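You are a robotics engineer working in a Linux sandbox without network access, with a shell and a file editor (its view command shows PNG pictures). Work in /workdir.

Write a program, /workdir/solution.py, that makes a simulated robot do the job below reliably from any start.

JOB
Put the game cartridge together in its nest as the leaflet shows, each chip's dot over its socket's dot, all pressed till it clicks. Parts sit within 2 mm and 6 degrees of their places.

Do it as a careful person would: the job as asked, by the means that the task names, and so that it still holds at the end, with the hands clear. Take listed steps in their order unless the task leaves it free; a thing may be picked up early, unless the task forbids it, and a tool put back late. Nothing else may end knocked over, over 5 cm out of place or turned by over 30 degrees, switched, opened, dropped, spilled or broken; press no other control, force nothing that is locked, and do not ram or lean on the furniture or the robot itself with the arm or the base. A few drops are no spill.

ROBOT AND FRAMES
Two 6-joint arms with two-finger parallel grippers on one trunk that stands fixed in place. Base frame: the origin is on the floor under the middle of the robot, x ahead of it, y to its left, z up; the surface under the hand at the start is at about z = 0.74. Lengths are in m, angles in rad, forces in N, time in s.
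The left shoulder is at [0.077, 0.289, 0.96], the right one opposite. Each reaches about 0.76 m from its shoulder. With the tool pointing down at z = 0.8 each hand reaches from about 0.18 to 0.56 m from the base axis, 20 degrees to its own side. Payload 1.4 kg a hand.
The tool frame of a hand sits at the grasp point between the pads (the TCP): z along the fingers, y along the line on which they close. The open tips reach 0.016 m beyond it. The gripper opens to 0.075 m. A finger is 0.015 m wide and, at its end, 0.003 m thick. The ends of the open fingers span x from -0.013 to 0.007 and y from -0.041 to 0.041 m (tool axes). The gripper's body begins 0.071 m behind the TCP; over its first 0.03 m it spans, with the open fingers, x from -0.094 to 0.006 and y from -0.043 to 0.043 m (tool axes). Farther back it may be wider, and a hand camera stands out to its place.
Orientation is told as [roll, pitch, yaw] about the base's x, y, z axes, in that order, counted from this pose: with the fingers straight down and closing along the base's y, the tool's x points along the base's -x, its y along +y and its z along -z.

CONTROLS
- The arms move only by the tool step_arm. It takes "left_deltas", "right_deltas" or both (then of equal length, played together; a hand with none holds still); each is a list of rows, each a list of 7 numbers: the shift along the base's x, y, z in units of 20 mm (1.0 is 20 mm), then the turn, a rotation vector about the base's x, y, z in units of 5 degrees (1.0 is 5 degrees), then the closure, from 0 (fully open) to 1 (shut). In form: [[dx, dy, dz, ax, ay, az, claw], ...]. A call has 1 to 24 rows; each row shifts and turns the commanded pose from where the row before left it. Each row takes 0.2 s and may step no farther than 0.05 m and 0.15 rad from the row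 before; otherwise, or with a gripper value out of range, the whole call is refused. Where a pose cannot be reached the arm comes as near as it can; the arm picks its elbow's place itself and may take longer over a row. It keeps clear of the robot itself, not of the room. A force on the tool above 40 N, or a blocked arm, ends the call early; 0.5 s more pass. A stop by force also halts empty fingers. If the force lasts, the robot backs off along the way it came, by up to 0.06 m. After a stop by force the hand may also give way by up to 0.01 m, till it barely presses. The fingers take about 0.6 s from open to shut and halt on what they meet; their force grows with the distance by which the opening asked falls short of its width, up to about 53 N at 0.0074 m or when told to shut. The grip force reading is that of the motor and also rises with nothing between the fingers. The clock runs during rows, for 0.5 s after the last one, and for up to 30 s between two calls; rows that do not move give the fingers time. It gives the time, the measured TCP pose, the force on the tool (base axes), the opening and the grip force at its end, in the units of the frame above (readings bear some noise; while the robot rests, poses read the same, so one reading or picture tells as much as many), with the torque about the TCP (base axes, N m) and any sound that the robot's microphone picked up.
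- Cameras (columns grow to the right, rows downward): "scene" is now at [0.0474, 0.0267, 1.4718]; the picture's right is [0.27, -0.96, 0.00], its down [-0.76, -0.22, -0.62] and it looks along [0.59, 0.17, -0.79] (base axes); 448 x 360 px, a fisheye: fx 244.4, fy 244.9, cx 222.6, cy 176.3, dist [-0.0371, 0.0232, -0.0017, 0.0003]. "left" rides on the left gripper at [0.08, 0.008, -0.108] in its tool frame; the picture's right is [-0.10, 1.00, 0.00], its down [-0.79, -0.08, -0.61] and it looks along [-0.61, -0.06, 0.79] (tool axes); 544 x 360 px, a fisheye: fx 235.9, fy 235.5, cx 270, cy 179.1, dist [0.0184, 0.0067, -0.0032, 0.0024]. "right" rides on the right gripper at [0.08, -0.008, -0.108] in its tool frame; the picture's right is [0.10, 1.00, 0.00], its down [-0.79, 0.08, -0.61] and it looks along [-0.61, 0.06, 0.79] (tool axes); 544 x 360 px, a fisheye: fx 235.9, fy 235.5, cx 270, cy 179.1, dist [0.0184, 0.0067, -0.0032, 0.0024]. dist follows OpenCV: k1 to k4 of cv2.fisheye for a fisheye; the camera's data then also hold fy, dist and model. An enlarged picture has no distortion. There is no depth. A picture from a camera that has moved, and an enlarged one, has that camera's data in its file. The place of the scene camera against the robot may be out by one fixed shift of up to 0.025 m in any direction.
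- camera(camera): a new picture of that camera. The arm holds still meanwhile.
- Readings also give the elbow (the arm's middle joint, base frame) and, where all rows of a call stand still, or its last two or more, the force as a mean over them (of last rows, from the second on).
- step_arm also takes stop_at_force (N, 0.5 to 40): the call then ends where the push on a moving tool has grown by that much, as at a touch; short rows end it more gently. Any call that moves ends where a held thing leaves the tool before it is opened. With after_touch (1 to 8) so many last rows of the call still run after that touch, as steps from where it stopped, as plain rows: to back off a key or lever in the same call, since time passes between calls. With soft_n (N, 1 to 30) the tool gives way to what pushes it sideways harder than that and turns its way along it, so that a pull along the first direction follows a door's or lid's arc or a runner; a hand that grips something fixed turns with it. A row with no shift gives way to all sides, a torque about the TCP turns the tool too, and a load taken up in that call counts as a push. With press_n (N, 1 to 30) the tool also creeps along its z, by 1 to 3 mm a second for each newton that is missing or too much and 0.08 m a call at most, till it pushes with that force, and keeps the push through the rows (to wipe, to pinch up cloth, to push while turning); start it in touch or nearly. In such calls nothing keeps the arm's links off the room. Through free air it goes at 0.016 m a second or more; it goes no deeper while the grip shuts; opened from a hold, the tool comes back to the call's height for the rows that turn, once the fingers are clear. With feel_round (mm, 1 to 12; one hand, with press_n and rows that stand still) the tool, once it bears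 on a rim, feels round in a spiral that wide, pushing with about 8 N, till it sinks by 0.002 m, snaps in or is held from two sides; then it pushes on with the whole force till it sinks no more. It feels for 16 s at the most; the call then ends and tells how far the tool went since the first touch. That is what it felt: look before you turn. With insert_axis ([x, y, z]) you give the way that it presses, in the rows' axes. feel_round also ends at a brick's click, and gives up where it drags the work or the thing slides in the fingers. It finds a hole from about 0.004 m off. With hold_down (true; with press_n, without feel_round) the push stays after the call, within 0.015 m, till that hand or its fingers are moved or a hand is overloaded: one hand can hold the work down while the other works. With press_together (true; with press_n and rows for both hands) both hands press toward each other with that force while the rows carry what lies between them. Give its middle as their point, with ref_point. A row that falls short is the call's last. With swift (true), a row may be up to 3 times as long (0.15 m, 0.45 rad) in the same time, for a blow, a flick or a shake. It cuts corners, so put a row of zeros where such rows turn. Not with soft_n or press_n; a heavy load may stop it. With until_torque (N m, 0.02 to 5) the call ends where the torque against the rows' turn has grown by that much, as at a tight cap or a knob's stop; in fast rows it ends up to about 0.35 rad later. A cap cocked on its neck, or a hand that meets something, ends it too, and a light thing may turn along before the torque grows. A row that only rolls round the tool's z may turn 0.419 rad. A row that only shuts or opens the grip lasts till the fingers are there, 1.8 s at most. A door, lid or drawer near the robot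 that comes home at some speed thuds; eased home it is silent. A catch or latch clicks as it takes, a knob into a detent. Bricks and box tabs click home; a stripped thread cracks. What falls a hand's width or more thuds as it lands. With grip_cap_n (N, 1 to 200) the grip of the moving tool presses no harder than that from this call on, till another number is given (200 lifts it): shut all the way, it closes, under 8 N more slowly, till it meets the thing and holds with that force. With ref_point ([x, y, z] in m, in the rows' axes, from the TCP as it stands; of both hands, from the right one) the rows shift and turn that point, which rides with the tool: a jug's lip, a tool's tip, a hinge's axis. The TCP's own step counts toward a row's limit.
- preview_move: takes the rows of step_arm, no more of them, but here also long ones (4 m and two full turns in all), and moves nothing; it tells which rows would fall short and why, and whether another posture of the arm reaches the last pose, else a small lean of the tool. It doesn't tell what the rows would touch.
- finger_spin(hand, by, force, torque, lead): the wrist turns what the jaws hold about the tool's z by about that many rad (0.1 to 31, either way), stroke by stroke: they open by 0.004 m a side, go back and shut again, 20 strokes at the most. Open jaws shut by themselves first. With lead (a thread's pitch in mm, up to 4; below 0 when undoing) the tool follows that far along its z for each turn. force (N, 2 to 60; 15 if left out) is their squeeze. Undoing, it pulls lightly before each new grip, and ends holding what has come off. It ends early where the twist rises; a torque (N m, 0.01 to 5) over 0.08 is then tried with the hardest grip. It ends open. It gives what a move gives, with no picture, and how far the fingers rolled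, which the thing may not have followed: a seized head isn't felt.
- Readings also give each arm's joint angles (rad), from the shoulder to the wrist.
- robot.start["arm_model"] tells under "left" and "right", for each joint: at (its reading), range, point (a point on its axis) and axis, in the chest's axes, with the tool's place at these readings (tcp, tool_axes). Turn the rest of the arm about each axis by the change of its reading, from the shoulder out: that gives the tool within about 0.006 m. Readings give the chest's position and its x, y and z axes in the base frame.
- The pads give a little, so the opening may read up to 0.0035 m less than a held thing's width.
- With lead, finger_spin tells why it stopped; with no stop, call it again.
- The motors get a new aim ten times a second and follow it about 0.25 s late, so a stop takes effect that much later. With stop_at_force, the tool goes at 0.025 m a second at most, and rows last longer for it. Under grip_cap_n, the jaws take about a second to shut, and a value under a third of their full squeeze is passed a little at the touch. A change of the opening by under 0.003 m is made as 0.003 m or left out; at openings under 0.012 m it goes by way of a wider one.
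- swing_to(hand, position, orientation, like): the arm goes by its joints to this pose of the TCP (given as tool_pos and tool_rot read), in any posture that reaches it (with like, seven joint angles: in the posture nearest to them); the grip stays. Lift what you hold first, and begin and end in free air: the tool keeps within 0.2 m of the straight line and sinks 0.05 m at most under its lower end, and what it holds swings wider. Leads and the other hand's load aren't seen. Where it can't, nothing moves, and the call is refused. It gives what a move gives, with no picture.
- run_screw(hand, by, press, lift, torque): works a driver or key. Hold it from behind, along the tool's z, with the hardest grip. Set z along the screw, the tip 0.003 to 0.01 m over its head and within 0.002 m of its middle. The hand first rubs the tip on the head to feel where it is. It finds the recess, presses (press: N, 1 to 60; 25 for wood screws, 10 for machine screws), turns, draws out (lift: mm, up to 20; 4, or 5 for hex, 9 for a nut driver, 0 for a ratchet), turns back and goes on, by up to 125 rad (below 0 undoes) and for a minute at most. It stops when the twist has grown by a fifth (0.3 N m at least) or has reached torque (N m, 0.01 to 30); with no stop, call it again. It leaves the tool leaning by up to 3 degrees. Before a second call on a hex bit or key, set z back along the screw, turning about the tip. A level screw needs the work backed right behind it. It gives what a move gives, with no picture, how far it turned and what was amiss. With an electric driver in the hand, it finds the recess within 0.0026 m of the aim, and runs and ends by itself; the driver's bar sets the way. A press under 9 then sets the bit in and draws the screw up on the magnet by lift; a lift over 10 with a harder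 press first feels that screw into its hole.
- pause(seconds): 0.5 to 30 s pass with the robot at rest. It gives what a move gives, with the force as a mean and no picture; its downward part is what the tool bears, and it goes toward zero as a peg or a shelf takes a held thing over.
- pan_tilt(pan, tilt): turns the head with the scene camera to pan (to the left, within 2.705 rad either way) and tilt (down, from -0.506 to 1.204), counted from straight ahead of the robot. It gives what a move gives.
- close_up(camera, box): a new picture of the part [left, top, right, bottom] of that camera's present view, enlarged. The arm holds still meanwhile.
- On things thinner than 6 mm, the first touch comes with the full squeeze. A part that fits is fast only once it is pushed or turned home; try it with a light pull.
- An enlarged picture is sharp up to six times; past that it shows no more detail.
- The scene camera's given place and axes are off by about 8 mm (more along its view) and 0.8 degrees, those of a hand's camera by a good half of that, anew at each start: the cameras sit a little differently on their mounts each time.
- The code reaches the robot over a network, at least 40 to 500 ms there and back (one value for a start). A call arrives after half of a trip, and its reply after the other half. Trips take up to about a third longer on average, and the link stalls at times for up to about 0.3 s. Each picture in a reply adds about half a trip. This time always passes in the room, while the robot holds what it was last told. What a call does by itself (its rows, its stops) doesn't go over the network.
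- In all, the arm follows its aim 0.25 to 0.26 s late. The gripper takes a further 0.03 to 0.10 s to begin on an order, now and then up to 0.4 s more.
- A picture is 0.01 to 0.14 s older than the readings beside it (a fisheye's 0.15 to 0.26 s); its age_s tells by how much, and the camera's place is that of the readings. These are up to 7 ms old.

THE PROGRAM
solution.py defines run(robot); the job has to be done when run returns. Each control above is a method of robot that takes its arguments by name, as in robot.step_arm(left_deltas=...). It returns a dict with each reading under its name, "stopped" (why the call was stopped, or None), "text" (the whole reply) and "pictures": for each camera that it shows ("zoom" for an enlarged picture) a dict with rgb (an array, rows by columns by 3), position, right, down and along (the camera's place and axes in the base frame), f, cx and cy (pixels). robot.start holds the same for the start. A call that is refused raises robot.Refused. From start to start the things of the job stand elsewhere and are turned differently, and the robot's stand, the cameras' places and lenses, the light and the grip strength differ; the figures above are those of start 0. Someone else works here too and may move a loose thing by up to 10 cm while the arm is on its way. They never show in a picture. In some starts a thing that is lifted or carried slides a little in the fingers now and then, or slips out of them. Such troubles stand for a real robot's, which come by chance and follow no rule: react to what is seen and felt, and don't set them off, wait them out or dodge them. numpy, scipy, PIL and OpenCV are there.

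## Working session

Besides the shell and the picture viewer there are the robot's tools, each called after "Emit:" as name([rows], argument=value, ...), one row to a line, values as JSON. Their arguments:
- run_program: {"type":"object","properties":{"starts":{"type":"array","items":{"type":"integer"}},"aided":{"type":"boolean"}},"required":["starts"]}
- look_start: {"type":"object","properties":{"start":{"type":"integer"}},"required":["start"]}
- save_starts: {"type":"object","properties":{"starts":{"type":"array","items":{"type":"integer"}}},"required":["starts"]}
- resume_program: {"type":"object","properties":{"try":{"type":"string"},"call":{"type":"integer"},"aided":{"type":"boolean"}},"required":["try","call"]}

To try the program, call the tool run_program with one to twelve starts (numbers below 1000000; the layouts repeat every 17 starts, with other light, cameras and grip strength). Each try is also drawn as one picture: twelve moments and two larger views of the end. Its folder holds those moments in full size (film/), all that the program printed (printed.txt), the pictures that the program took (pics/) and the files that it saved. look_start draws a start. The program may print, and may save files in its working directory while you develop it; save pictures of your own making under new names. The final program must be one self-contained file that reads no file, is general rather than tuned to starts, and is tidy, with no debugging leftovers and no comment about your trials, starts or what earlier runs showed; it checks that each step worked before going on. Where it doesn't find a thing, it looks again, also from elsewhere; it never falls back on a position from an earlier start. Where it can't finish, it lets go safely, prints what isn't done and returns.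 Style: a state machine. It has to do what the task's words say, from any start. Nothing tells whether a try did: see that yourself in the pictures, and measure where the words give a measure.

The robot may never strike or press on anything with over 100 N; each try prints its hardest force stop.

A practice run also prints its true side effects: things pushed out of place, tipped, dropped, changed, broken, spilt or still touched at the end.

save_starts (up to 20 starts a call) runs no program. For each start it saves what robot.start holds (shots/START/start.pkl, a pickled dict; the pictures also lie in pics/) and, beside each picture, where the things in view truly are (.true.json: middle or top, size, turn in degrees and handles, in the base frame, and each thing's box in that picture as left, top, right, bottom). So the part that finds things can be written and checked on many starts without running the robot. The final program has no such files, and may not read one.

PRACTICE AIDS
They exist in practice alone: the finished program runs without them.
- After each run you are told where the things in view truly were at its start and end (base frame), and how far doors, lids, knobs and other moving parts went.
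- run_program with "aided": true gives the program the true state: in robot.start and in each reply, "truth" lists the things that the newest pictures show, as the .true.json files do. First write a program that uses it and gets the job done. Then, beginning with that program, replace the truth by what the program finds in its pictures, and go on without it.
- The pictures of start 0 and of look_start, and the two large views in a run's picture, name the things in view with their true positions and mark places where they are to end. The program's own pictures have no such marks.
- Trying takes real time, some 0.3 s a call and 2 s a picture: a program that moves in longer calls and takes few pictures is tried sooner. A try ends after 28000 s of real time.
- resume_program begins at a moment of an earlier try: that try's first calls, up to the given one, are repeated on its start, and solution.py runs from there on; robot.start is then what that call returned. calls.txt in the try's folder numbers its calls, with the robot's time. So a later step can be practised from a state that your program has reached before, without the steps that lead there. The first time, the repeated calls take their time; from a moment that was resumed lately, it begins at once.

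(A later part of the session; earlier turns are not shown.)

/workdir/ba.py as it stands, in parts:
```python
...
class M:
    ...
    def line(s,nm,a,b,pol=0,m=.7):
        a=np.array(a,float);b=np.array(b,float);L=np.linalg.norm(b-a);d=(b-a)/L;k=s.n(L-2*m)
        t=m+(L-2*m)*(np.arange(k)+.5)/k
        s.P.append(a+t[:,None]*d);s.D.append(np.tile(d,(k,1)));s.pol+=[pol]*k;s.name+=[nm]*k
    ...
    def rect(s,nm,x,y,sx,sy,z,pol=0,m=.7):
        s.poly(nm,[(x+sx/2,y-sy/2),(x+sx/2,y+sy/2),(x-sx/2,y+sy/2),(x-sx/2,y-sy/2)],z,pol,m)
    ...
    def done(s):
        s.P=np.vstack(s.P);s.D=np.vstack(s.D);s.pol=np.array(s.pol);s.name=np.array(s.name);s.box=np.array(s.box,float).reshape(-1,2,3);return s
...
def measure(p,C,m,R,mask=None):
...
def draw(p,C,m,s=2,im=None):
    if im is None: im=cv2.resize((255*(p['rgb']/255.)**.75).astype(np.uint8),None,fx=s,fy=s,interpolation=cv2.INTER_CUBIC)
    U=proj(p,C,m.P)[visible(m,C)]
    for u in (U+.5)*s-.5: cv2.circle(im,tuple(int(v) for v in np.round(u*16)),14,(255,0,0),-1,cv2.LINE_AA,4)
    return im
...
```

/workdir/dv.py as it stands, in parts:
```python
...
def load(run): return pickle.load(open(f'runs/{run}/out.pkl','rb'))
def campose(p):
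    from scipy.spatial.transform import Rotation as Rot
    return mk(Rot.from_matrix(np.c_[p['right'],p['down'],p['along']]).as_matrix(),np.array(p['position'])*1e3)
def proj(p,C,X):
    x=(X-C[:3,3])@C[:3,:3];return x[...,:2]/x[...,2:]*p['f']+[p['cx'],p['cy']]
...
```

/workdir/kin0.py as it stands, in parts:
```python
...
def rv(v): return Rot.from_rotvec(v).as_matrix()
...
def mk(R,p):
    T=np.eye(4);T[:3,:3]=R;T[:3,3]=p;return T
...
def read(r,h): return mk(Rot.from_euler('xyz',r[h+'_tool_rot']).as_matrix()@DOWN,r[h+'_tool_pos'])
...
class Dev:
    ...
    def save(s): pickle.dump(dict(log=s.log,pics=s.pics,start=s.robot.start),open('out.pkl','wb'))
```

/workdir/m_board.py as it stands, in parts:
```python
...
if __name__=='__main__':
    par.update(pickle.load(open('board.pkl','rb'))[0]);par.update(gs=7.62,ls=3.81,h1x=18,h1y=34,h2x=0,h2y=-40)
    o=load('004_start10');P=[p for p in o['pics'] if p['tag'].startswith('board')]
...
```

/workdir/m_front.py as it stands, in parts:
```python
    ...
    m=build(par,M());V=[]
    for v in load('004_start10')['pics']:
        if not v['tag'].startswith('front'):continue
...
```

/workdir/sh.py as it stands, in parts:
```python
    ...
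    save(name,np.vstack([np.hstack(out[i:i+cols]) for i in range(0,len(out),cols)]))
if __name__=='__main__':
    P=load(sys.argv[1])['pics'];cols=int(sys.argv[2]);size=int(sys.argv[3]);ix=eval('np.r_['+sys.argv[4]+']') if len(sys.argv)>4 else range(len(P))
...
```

View /workdir/v/a.png

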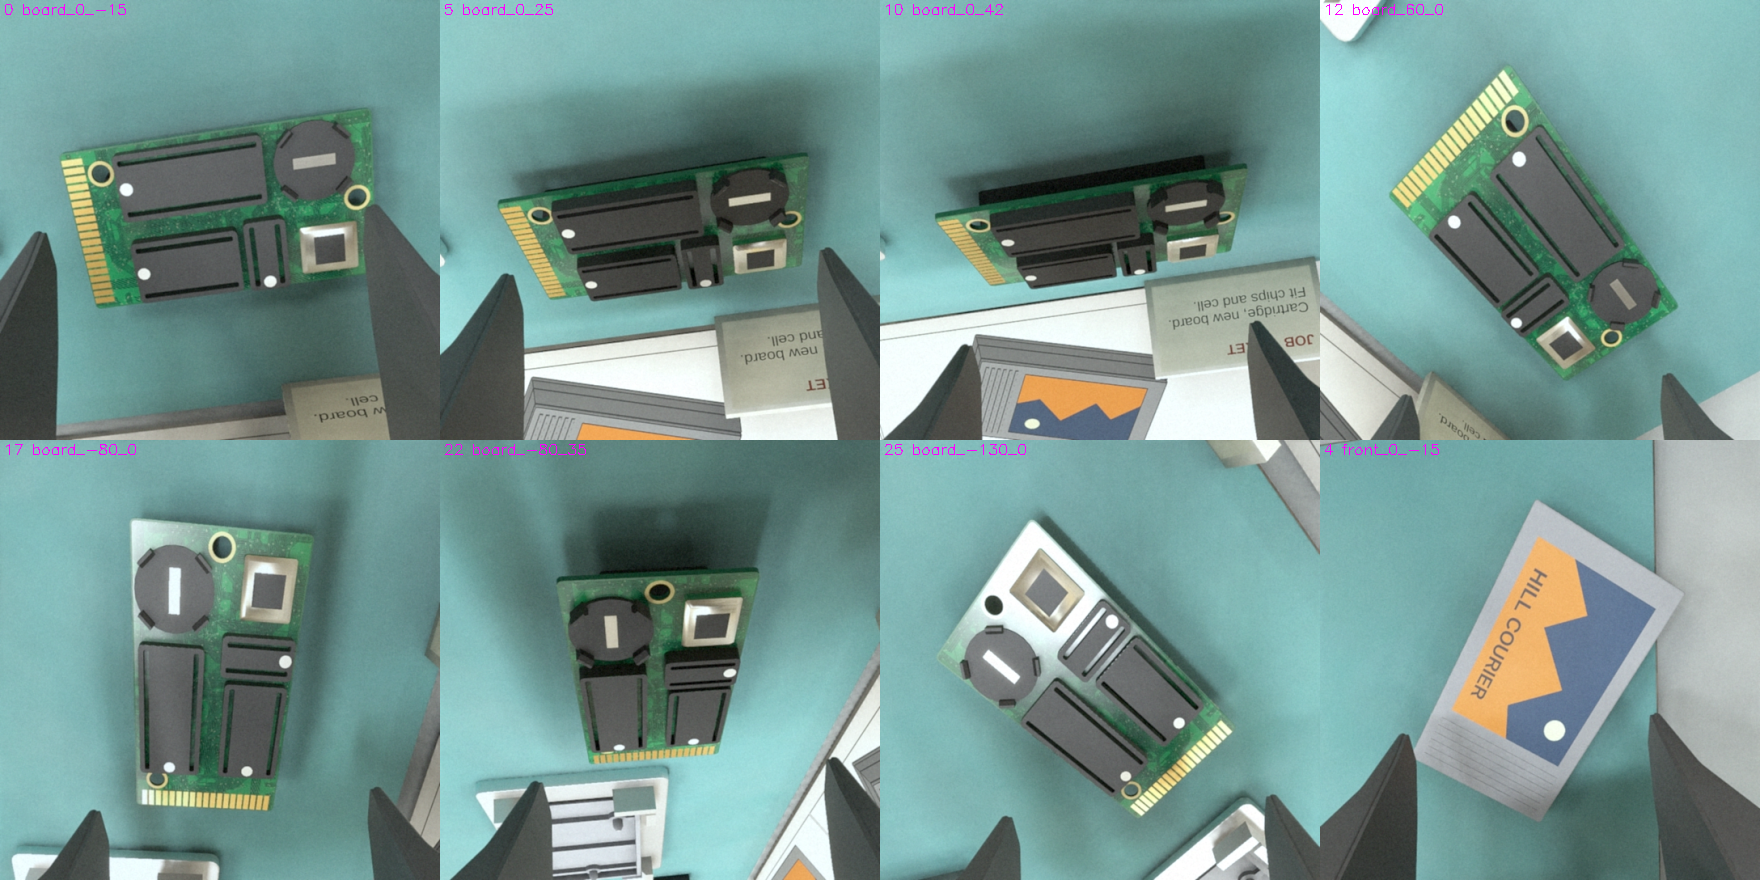

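```bash
cd /workdir; cat > m_fing.py <<'E'
from ba import *
from kin0 import read
np.set_printoptions(precision=2,suppress=True,linewidth=200)
P=load('005_start0')['pics']
def X(p):
    T=read(p['read'],p['hand']);T[:3,3]*=1e3;return np.linalg.inv(T)@campose(p['pic'])
C=X(P[0]);print(C)
def apex(p,C):
    im=cv2.GaussianBlur(p['rgb'].astype(np.float32),(0,0),.8);m=(im[...,1]-im[...,0]<20)&(im[...,1]<110)
    return m
def plane(p,C,o,a,b,ra,rb,s):
    v,u=np.mgrid[rb[0]*s:rb[1]*s,ra[0]*s:ra[1]*s]/s
    U=proj(p,C,np.array(o)+u[...,None]*np.array(a)+v[...,None]*np.array(b)).astype(np.float32)
    im=cv2.remap(p['rgb'],U[...,0],U[...,1],cv2.INTER_CUBIC);im=(255*(im/255.)**.6).astype(np.uint8);o=im.copy();g=5 if s<15 else 2
    for x in range(-100,101,g):
        cv2.line(o,((x-ra[0])*s,0),((x-ra[0])*s,9999),(255,0,255));cv2.line(o,(0,(x-rb[0])*s),(9999,(x-rb[0])*s),(255,0,255))
    im=cv2.addWeighted(im,.75,o,.25,0)
    for x in range(-100,101,g):
        cv2.putText(im,str(x),((x-ra[0])*s,12),0,.4,(255,255,0));cv2.putText(im,str(x),(0,(x-rb[0])*s),0,.4,(255,255,0))
    return im
if __name__=='__main__':
    # apex pixels by hand from the mask
    pts=[]
    for k in(0,2,4,6):
        p=P[k]['pic'];w=P[k]['read']['right_gripper_width']*1e3
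        im=plane(p,C,[6,0,0],[0,1,0],[0,0,-1],(-60,60),(-25,-0),10);g=im[...,1].astype(float)-im[...,0]
        U=[]
        for sgn in(-1,1):
            c=proj(p,C,np.array([6,sgn*(w/2+1.5),16.]));print(w,c)
    a=plane(P[4]['pic'],C,[6,0,0],[0,1,0],[0,0,-1],(-50,50),(-25,65),9)
    b=plane(P[8]['pic'],C,[6,0,0],[0,1,0],[0,0,-1],(-50,50),(-25,65),9)
    save('a',np.hstack([a,b]))
E
python3 m_fing.py
```

```text
[[   0.1    -0.79   -0.61   80.34]
 [   1.      0.08    0.06   -7.37]
 [  -0.     -0.61    0.79 -107.18]
 [   0.      0.      0.      1.  ]]
75.1 [116.87 222.81]
75.1 [421.34 248.58]
50.0 [167.17 227.07]
50.0 [373.76 244.55]
25.2 [216.34 231.23]
25.2 [326.25 240.53]
11.1 [244.07 233.58]
11.1 [299.02 238.23]
```

View /workdir/v/a.png

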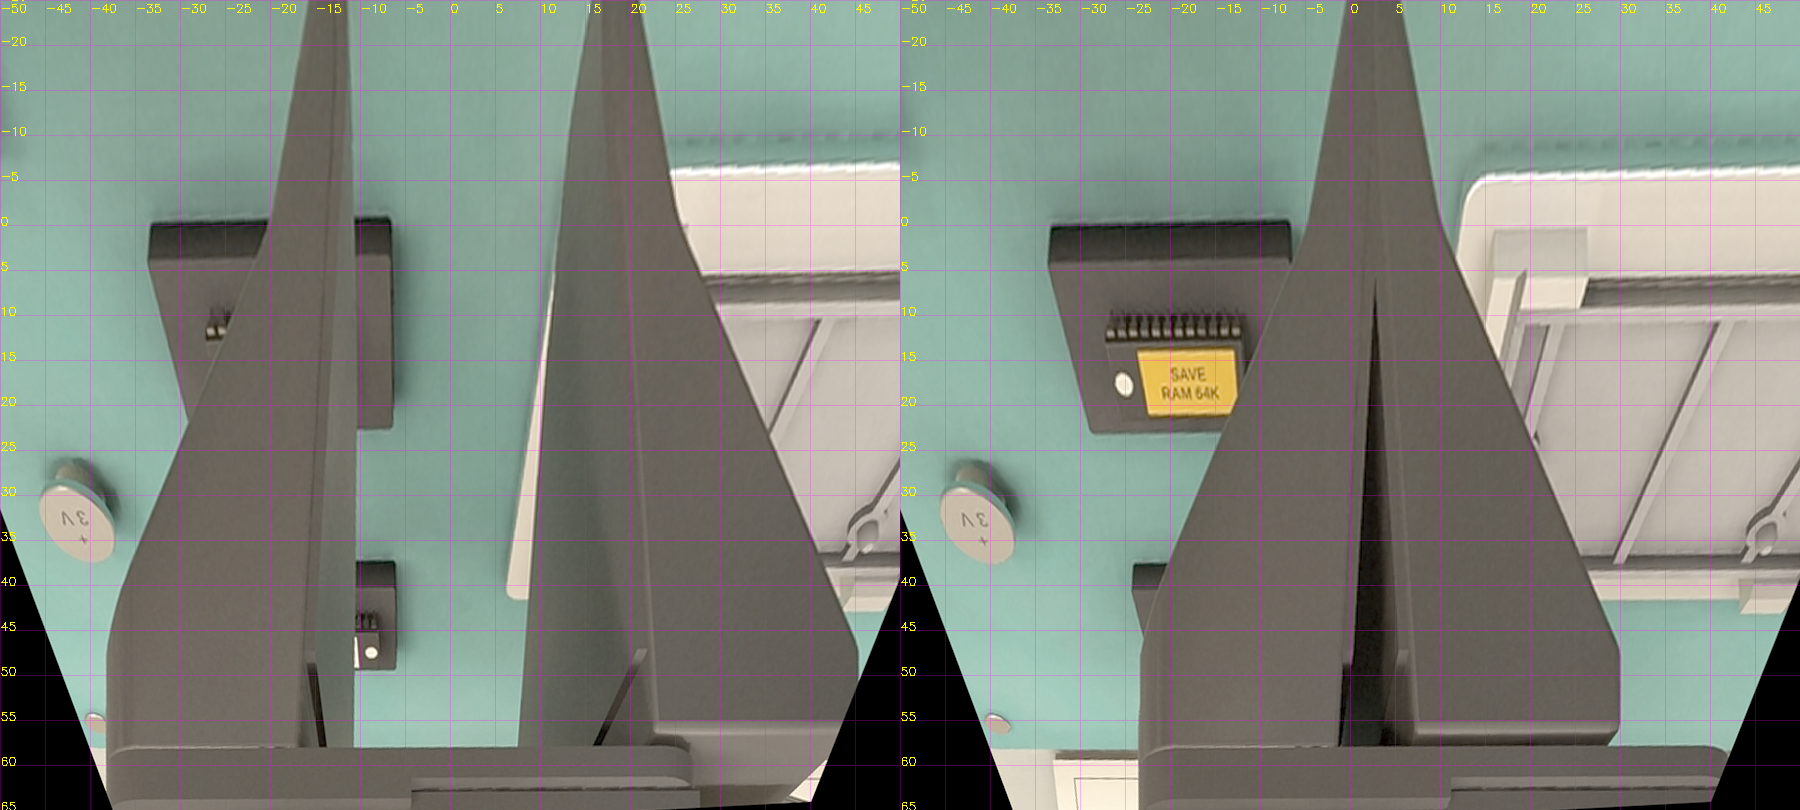

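```bash
cd /workdir; cat > m_fing2.py <<'E'
from m_fing import *
from scipy.optimize import least_squares
obs=[]
for k in(0,2,4,6):
    p=P[k]['pic'];w=P[k]['read']['right_gripper_width']*1e3
    im=cv2.resize(p['rgb'],None,fx=4,fy=4,interpolation=cv2.INTER_CUBIC).astype(np.float32);im=cv2.GaussianBlur(im,(0,0),2)
    m=im[...,1]<118
    for s in(-1,1):
        c=proj(p,C,np.array([12,s*(w/2+1.5)+2.5,16.]))*4;x0=int(c[0]-50);y0=int(770)
        sub=m[y0:y0+300,x0:x0+100];r=np.nonzero(sub.sum(1)>3)[0][0];xs=np.nonzero(sub[r+8])[0]
        u=(np.array([x0+xs.mean(),y0+r])+.5)/4-.5;obs.append((p,w,s,u));print(w,s,u,(xs.max()-xs.min())/4)
def cam(x):
    D=C.copy();D[:3,3]+=x[:3];D[:3,:3]=rv(C[:3,2]*x[4])@C[:3,:3];return D
def f(x): return np.concatenate([proj(p,cam(x),np.array([5.8,s*(w/2+x[3]),15.3]))-u for p,w,s,u in obs])
r=least_squares(f,[0,0,0,1.5,0]);print(r.x,r.fun);D=cam(r.x)
pickle.dump(D,open('fingcam.pkl','wb'))
a=plane(P[4]['pic'],D,[6,0,0],[0,1,0],[0,0,-1],(-50,50),(-20,70),9)
b=plane(P[8]['pic'],D,[6,0,0],[0,1,0],[0,0,-1],(-50,50),(-20,70),9)
c=plane(P[1]['pic'],D,[0,37.55,0],[1,0,0],[0,0,-1],(-30,15),(-20,10),20)
d=plane(P[9]['pic'],D,[6,0,0],[0,1,0],[0,0,-1],(-22,23),(-20,10),20)
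save('a',np.vstack([np.hstack([a,b]),np.hstack([c,d])]))
E
python3 m_fing2.py
```

```text
[[   0.1    -0.79   -0.61   80.34]
 [   1.      0.08    0.06   -7.37]
 [  -0.     -0.61    0.79 -107.18]
 [   0.      0.      0.      1.  ]]
75.1 -1 [124.75 192.12] 24.75
75.1 1 [436.25 220.12] 12.25
50.0 -1 [176.5  192.12] 24.75
50.0 1 [386.75 215.88] 12.25
25.2 -1 [226.75 192.12] 24.75
25.2 1 [337.   211.88] 11.75
11.1 -1 [247.88 192.12] 10.0
11.1 1 [308.88 209.62] 11.5
[-7.35 -1.38 -5.1   2.03 -0.02] [-0.42 -5.74 -2.47 -0.34 -1.71 -0.29 -0.65 -1.24 -2.62  5.03  1.49 -2.38  4.06  8.03  2.32 -3.07]
```

View /workdir/v/a.png

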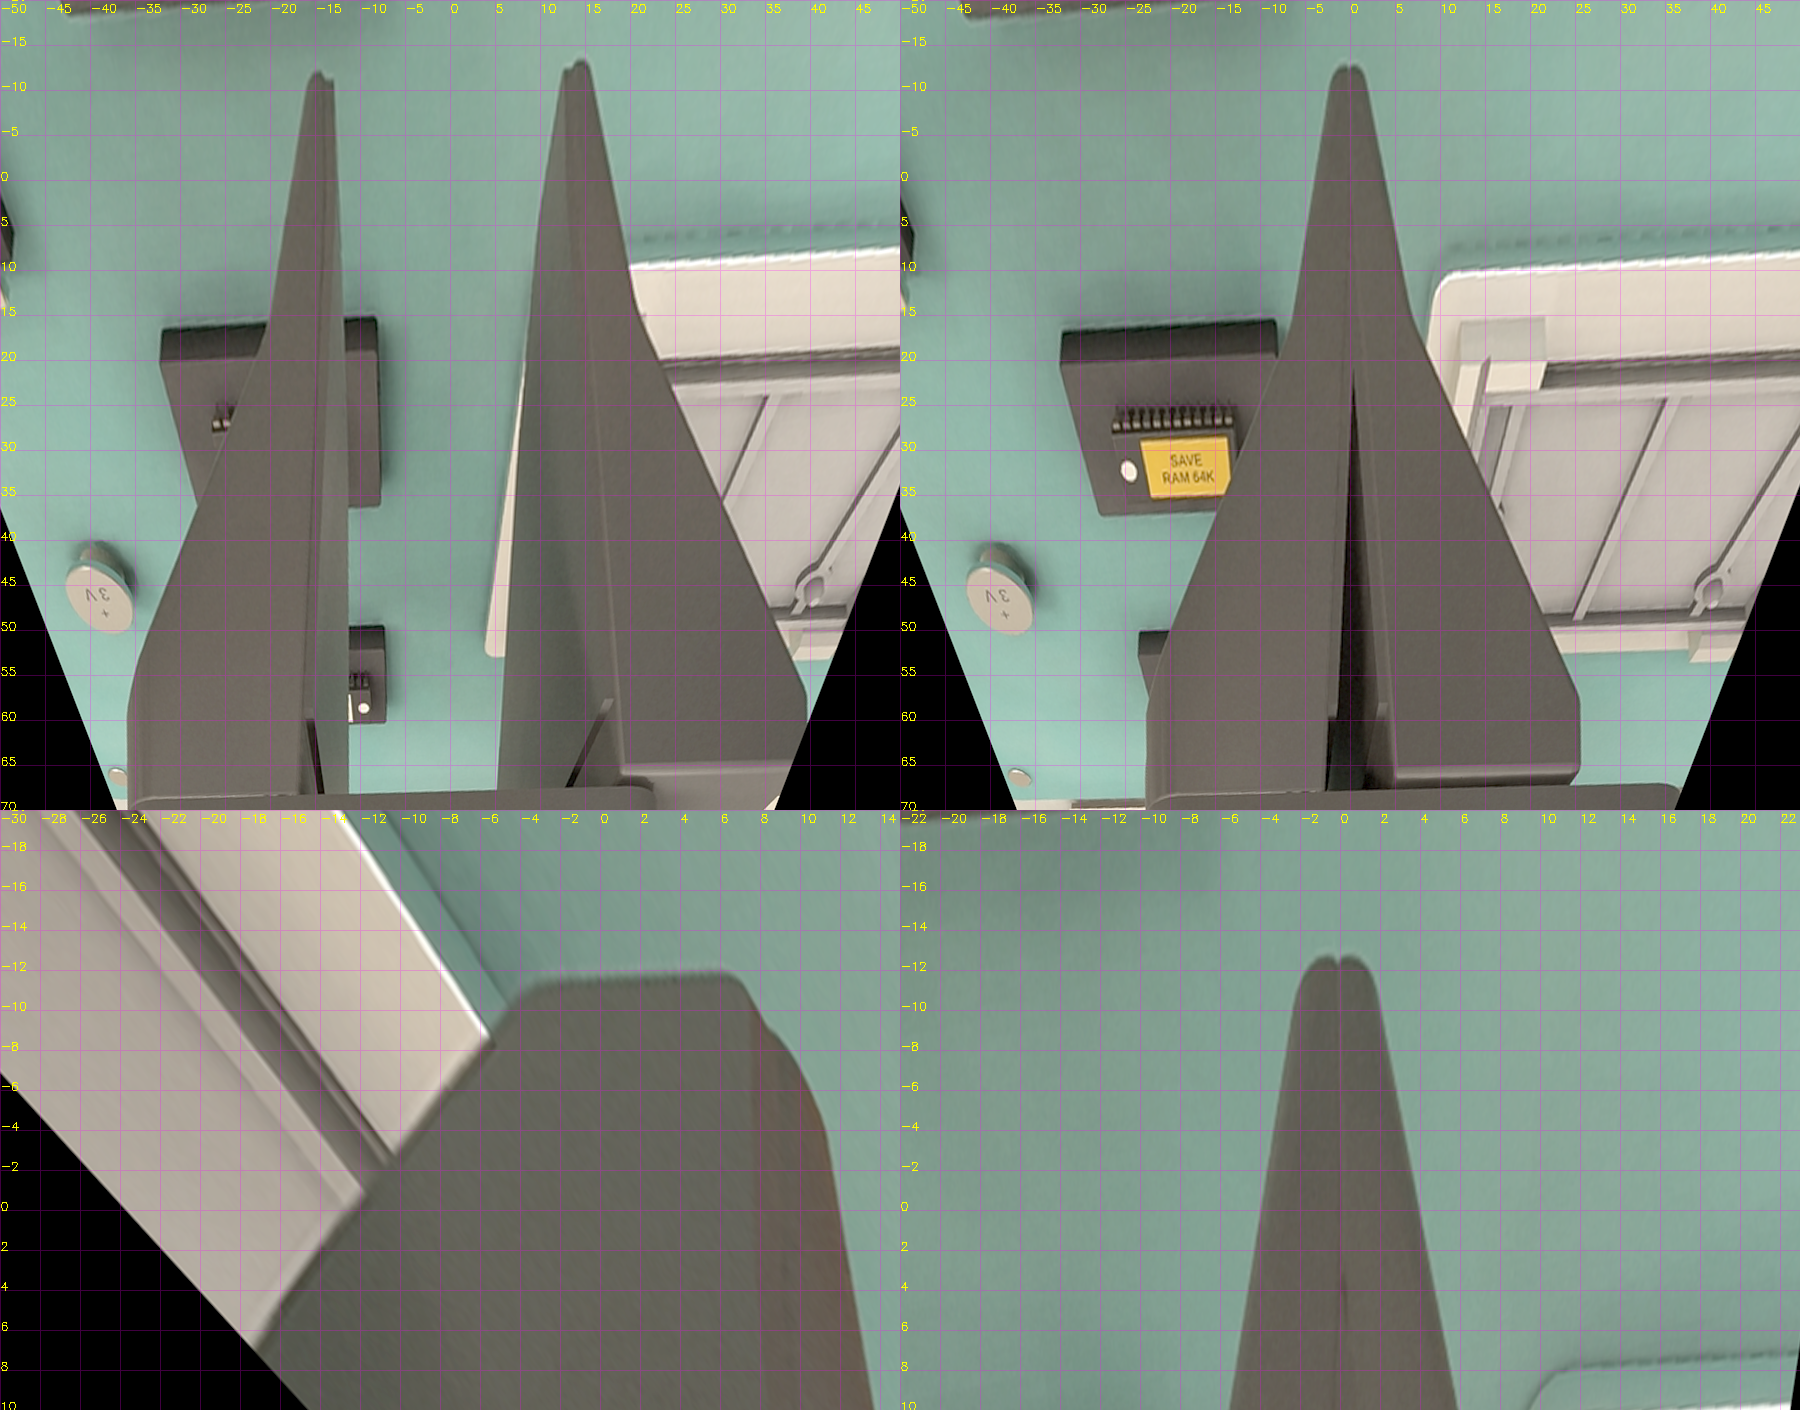

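```bash
cd /workdir; cat > m_fing3.py <<'E'
from m_fing import *
from scipy.optimize import least_squares
par=dict(t0=2.1,k=.165,t1=6.4,k2=.42,xb=-4.7,ks=.75,toe=.03,yi=0,za=-.6,ya=1.2,zf=-.1,kf=0,zr=0)
def build(p,w,m):
    g=type('o',(),p);h=w/2
    for s in(-1,1):
        y=lambda t:s*(h+t)
        m.line('o',(5,y(g.t0+2*g.k),-2),(5,y(g.t0+26*g.k),-26),0,0);m.line('o2',(5,y(g.t1+3*g.k2),-31),(5,y(g.t1+32*g.k2),-60),0,0)
        m.line('a',(4.8,y(g.ya-.25),g.za),(4.8,y(g.ya+.25),g.za),0,0)
        if w>20:
            m.line('f',(3,y(g.yi),g.zf),(-3.5,y(g.yi),g.zf),0,0)
            m.line('b',(g.xb-2*g.ks,y(g.yi+2*g.toe),-2),(g.xb-35*g.ks,y(g.yi+35*g.toe),-35),0,0)
    return m.done()
C=C.copy();C[:3,3]+=np.array([-6,-2.3,-3.5])-[1,0,16]
V=[(v['pic'],v['read']['right_gripper_width']*1e3) for v in P[:10]]
free=['t0','k','t1','k2','xb','ks','toe','yi']
def cam(x):
    D=C.copy();D[:3,3]+=x[:3];D[:3,:3]=rv(x[3:6])@C[:3,:3];return D
x=np.r_[np.zeros(6),[par[k] for k in free]]
def mod(x,w): return build({**par,**dict(zip(free,x[6:]))},w,M(step=.5))
cnts=[build(par,w,M(step=.4)).cnt for p,w in V]
def mod(x,k): return build({**par,**dict(zip(free,x[6:]))},V[k][1],M(cnts[k]))
for R in(14,12,10,8,6,5,4,3,2,2):
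    ob=[measure(p,cam(x),mod(x,k),R*(2 if p['f']>900 else 1)) for k,(p,w) in enumerate(V)]
    def f(x):
        o=[]
        for k,(i,Q,n,w,sg,N) in enumerate(ob):
            m=mod(x,k);o.append(((proj(V[k][0],cam(x),m.P[i])-Q)*n).sum(1)*w*560/V[k][0]['f'])
        return np.r_[np.concatenate(o),x[3:6]*60,(x[11]-.75)*20]
    r=least_squares(f,x,loss='cauchy',f_scale=R*.3);x=r.x
print(x[:3],np.degrees(x[3:6]),dict(zip(free,np.round(x[6:],3))),np.median(abs(r.fun)));print(cam(x))
pickle.dump(cam(x),open('fingcam.pkl','wb'))
save('a',np.vstack([np.hstack([draw(V[k][0],cam(x),mod(x,k),1.1) for k in ks]) for ks in[(0,4,6),(1,5,7)]]))
E
python3 m_fing3.py
```

```text
[[   0.1    -0.79   -0.61   80.34]
 [   1.      0.08    0.06   -7.37]
 [  -0.     -0.61    0.79 -107.18]
 [   0.      0.      0.      1.  ]]
[-2.75  0.76  4.28] [-0.16  0.12  0.2 ] {'t0': np.float64(2.801), 'k': np.float64(0.173), 't1': np.float64(7.92), 'k2': np.float64(0.412), 'xb': np.float64(-7.84), 'ks': np.float64(0.842), 'toe': np.float64(0.03), 'yi': np.float64(-0.161)} 0.15172176912837265
[[   0.09   -0.79   -0.61   70.59]
 [   1.      0.07    0.06   -8.92]
 [  -0.     -0.61    0.79 -122.41]
 [   0.      0.      0.      1.  ]]
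```

View /workdir/v/a.png

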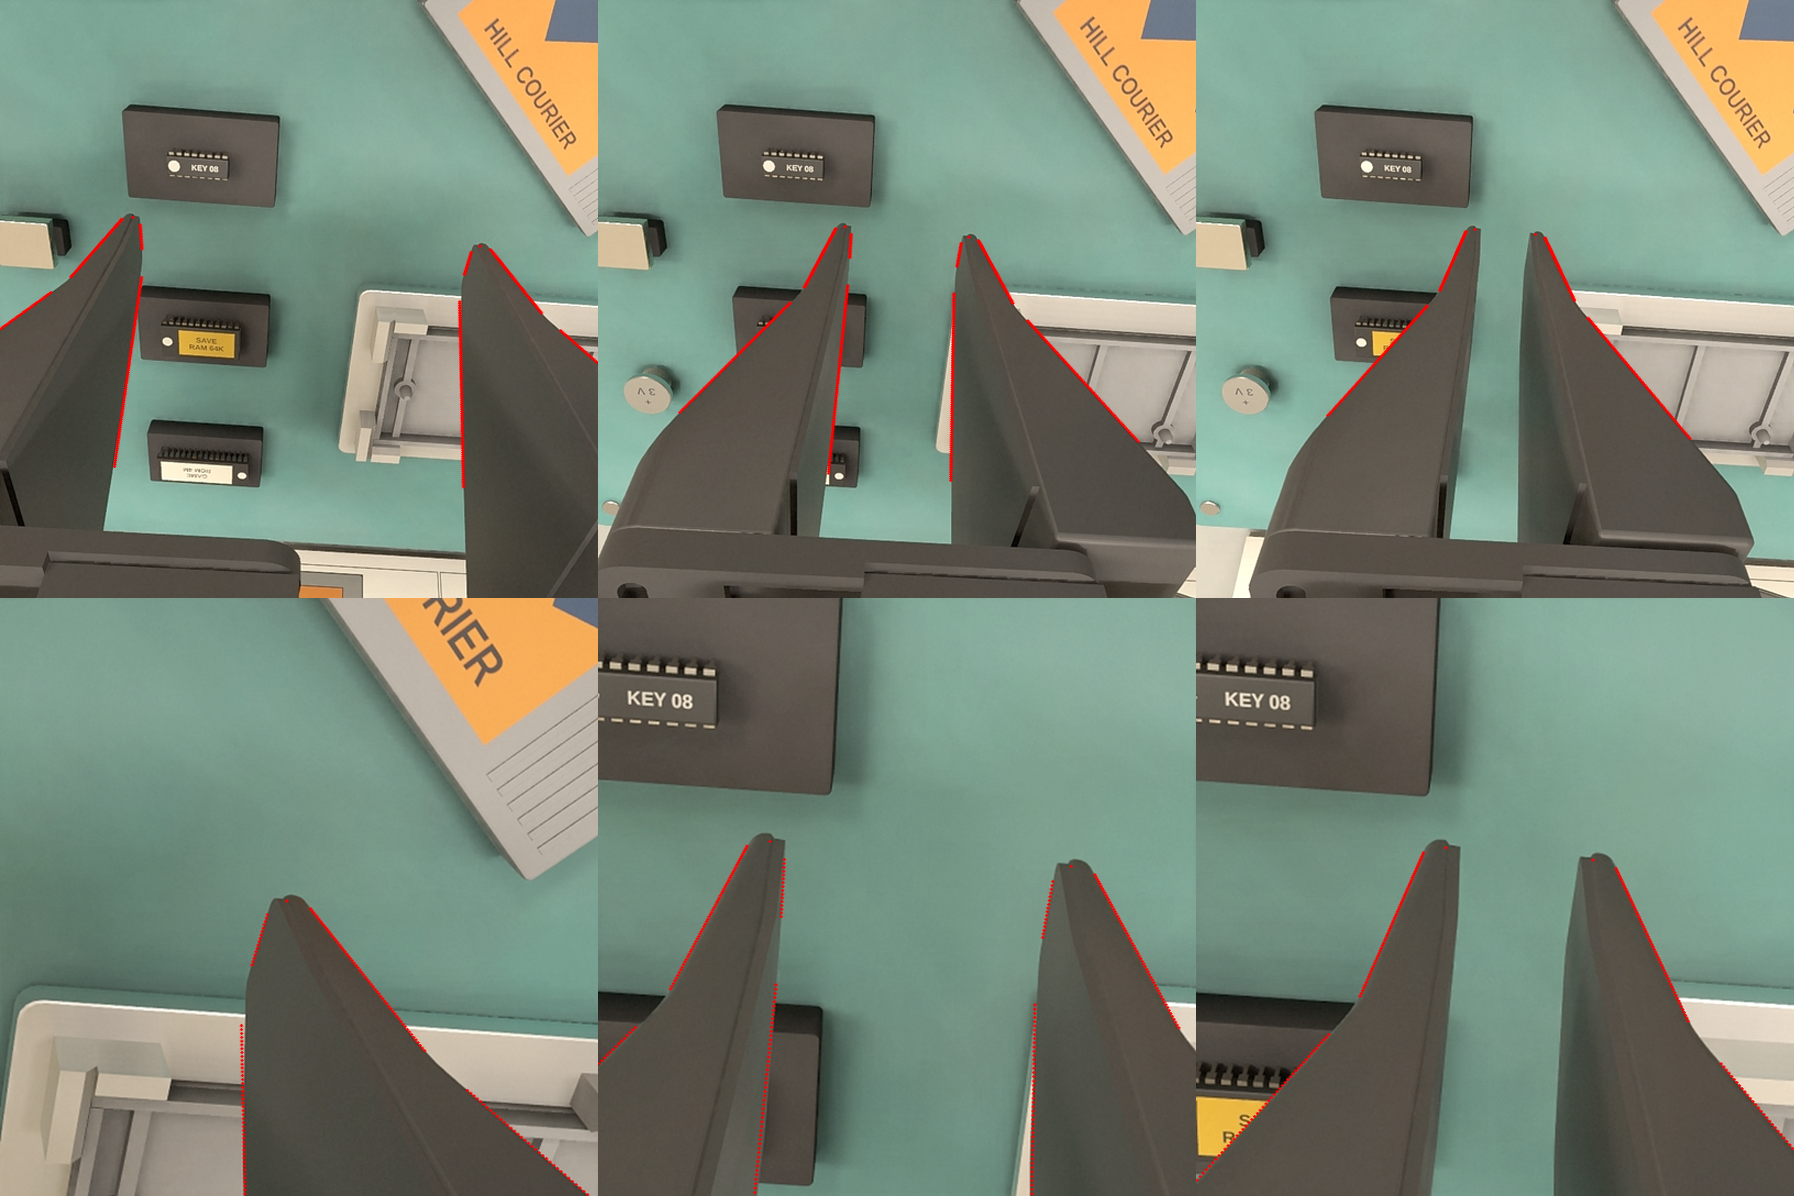

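```bash
cd /workdir; df -h . | tail -1; cat > m_misc.py <<'E'
from ba import *
o=load('004_start10');P={p['tag']:p['pic'] for p in o['pics']}
par,Cs=pickle.load(open('board.pkl','rb'));Cs=dict(Cs)
B=mk(rv([0,0,np.pi]),[35,140,12]);ims=[]
for t,z,c,hx,hy,s in[('board_0_42',0,(35,140),50,60,6),('board_-80_35',0,(35,140),50,60,6),('board_0_25',0,(110,180),75,90,4)]:
    ims.append(rect(P[t],B@Cs[t],z,hx,hy,s,(0,0) if 0 else c,0,.6))
    im=ims[-1]
    for x in range(-100,300,10):
        a=int((c[0]+hx-x)*s);b=int((c[1]+hy-x)*s)
        cv2.line(im,(0,a),(9999,a),(255,0,255));cv2.line(im,(b,0),(b,9999),(255,0,255));cv2.putText(im,str(x),(2,a-2),0,.4,(255,255,0));cv2.putText(im,str(x),(b+2,12),0,.4,(255,255,0))
t='board_0_25';p=P[t];C=B@Cs[t]
ims2=[cv2.resize(P[t]['rgb'],(720,720)) for t in('board_0_25','board_0_42','board_-80_0')]
save('a',np.vstack([np.hstack(ims),np.hstack(ims2)]))
E
python3 m_misc.py
```

```text
/dev/vda        252G  1.8G   80G   3% /
```

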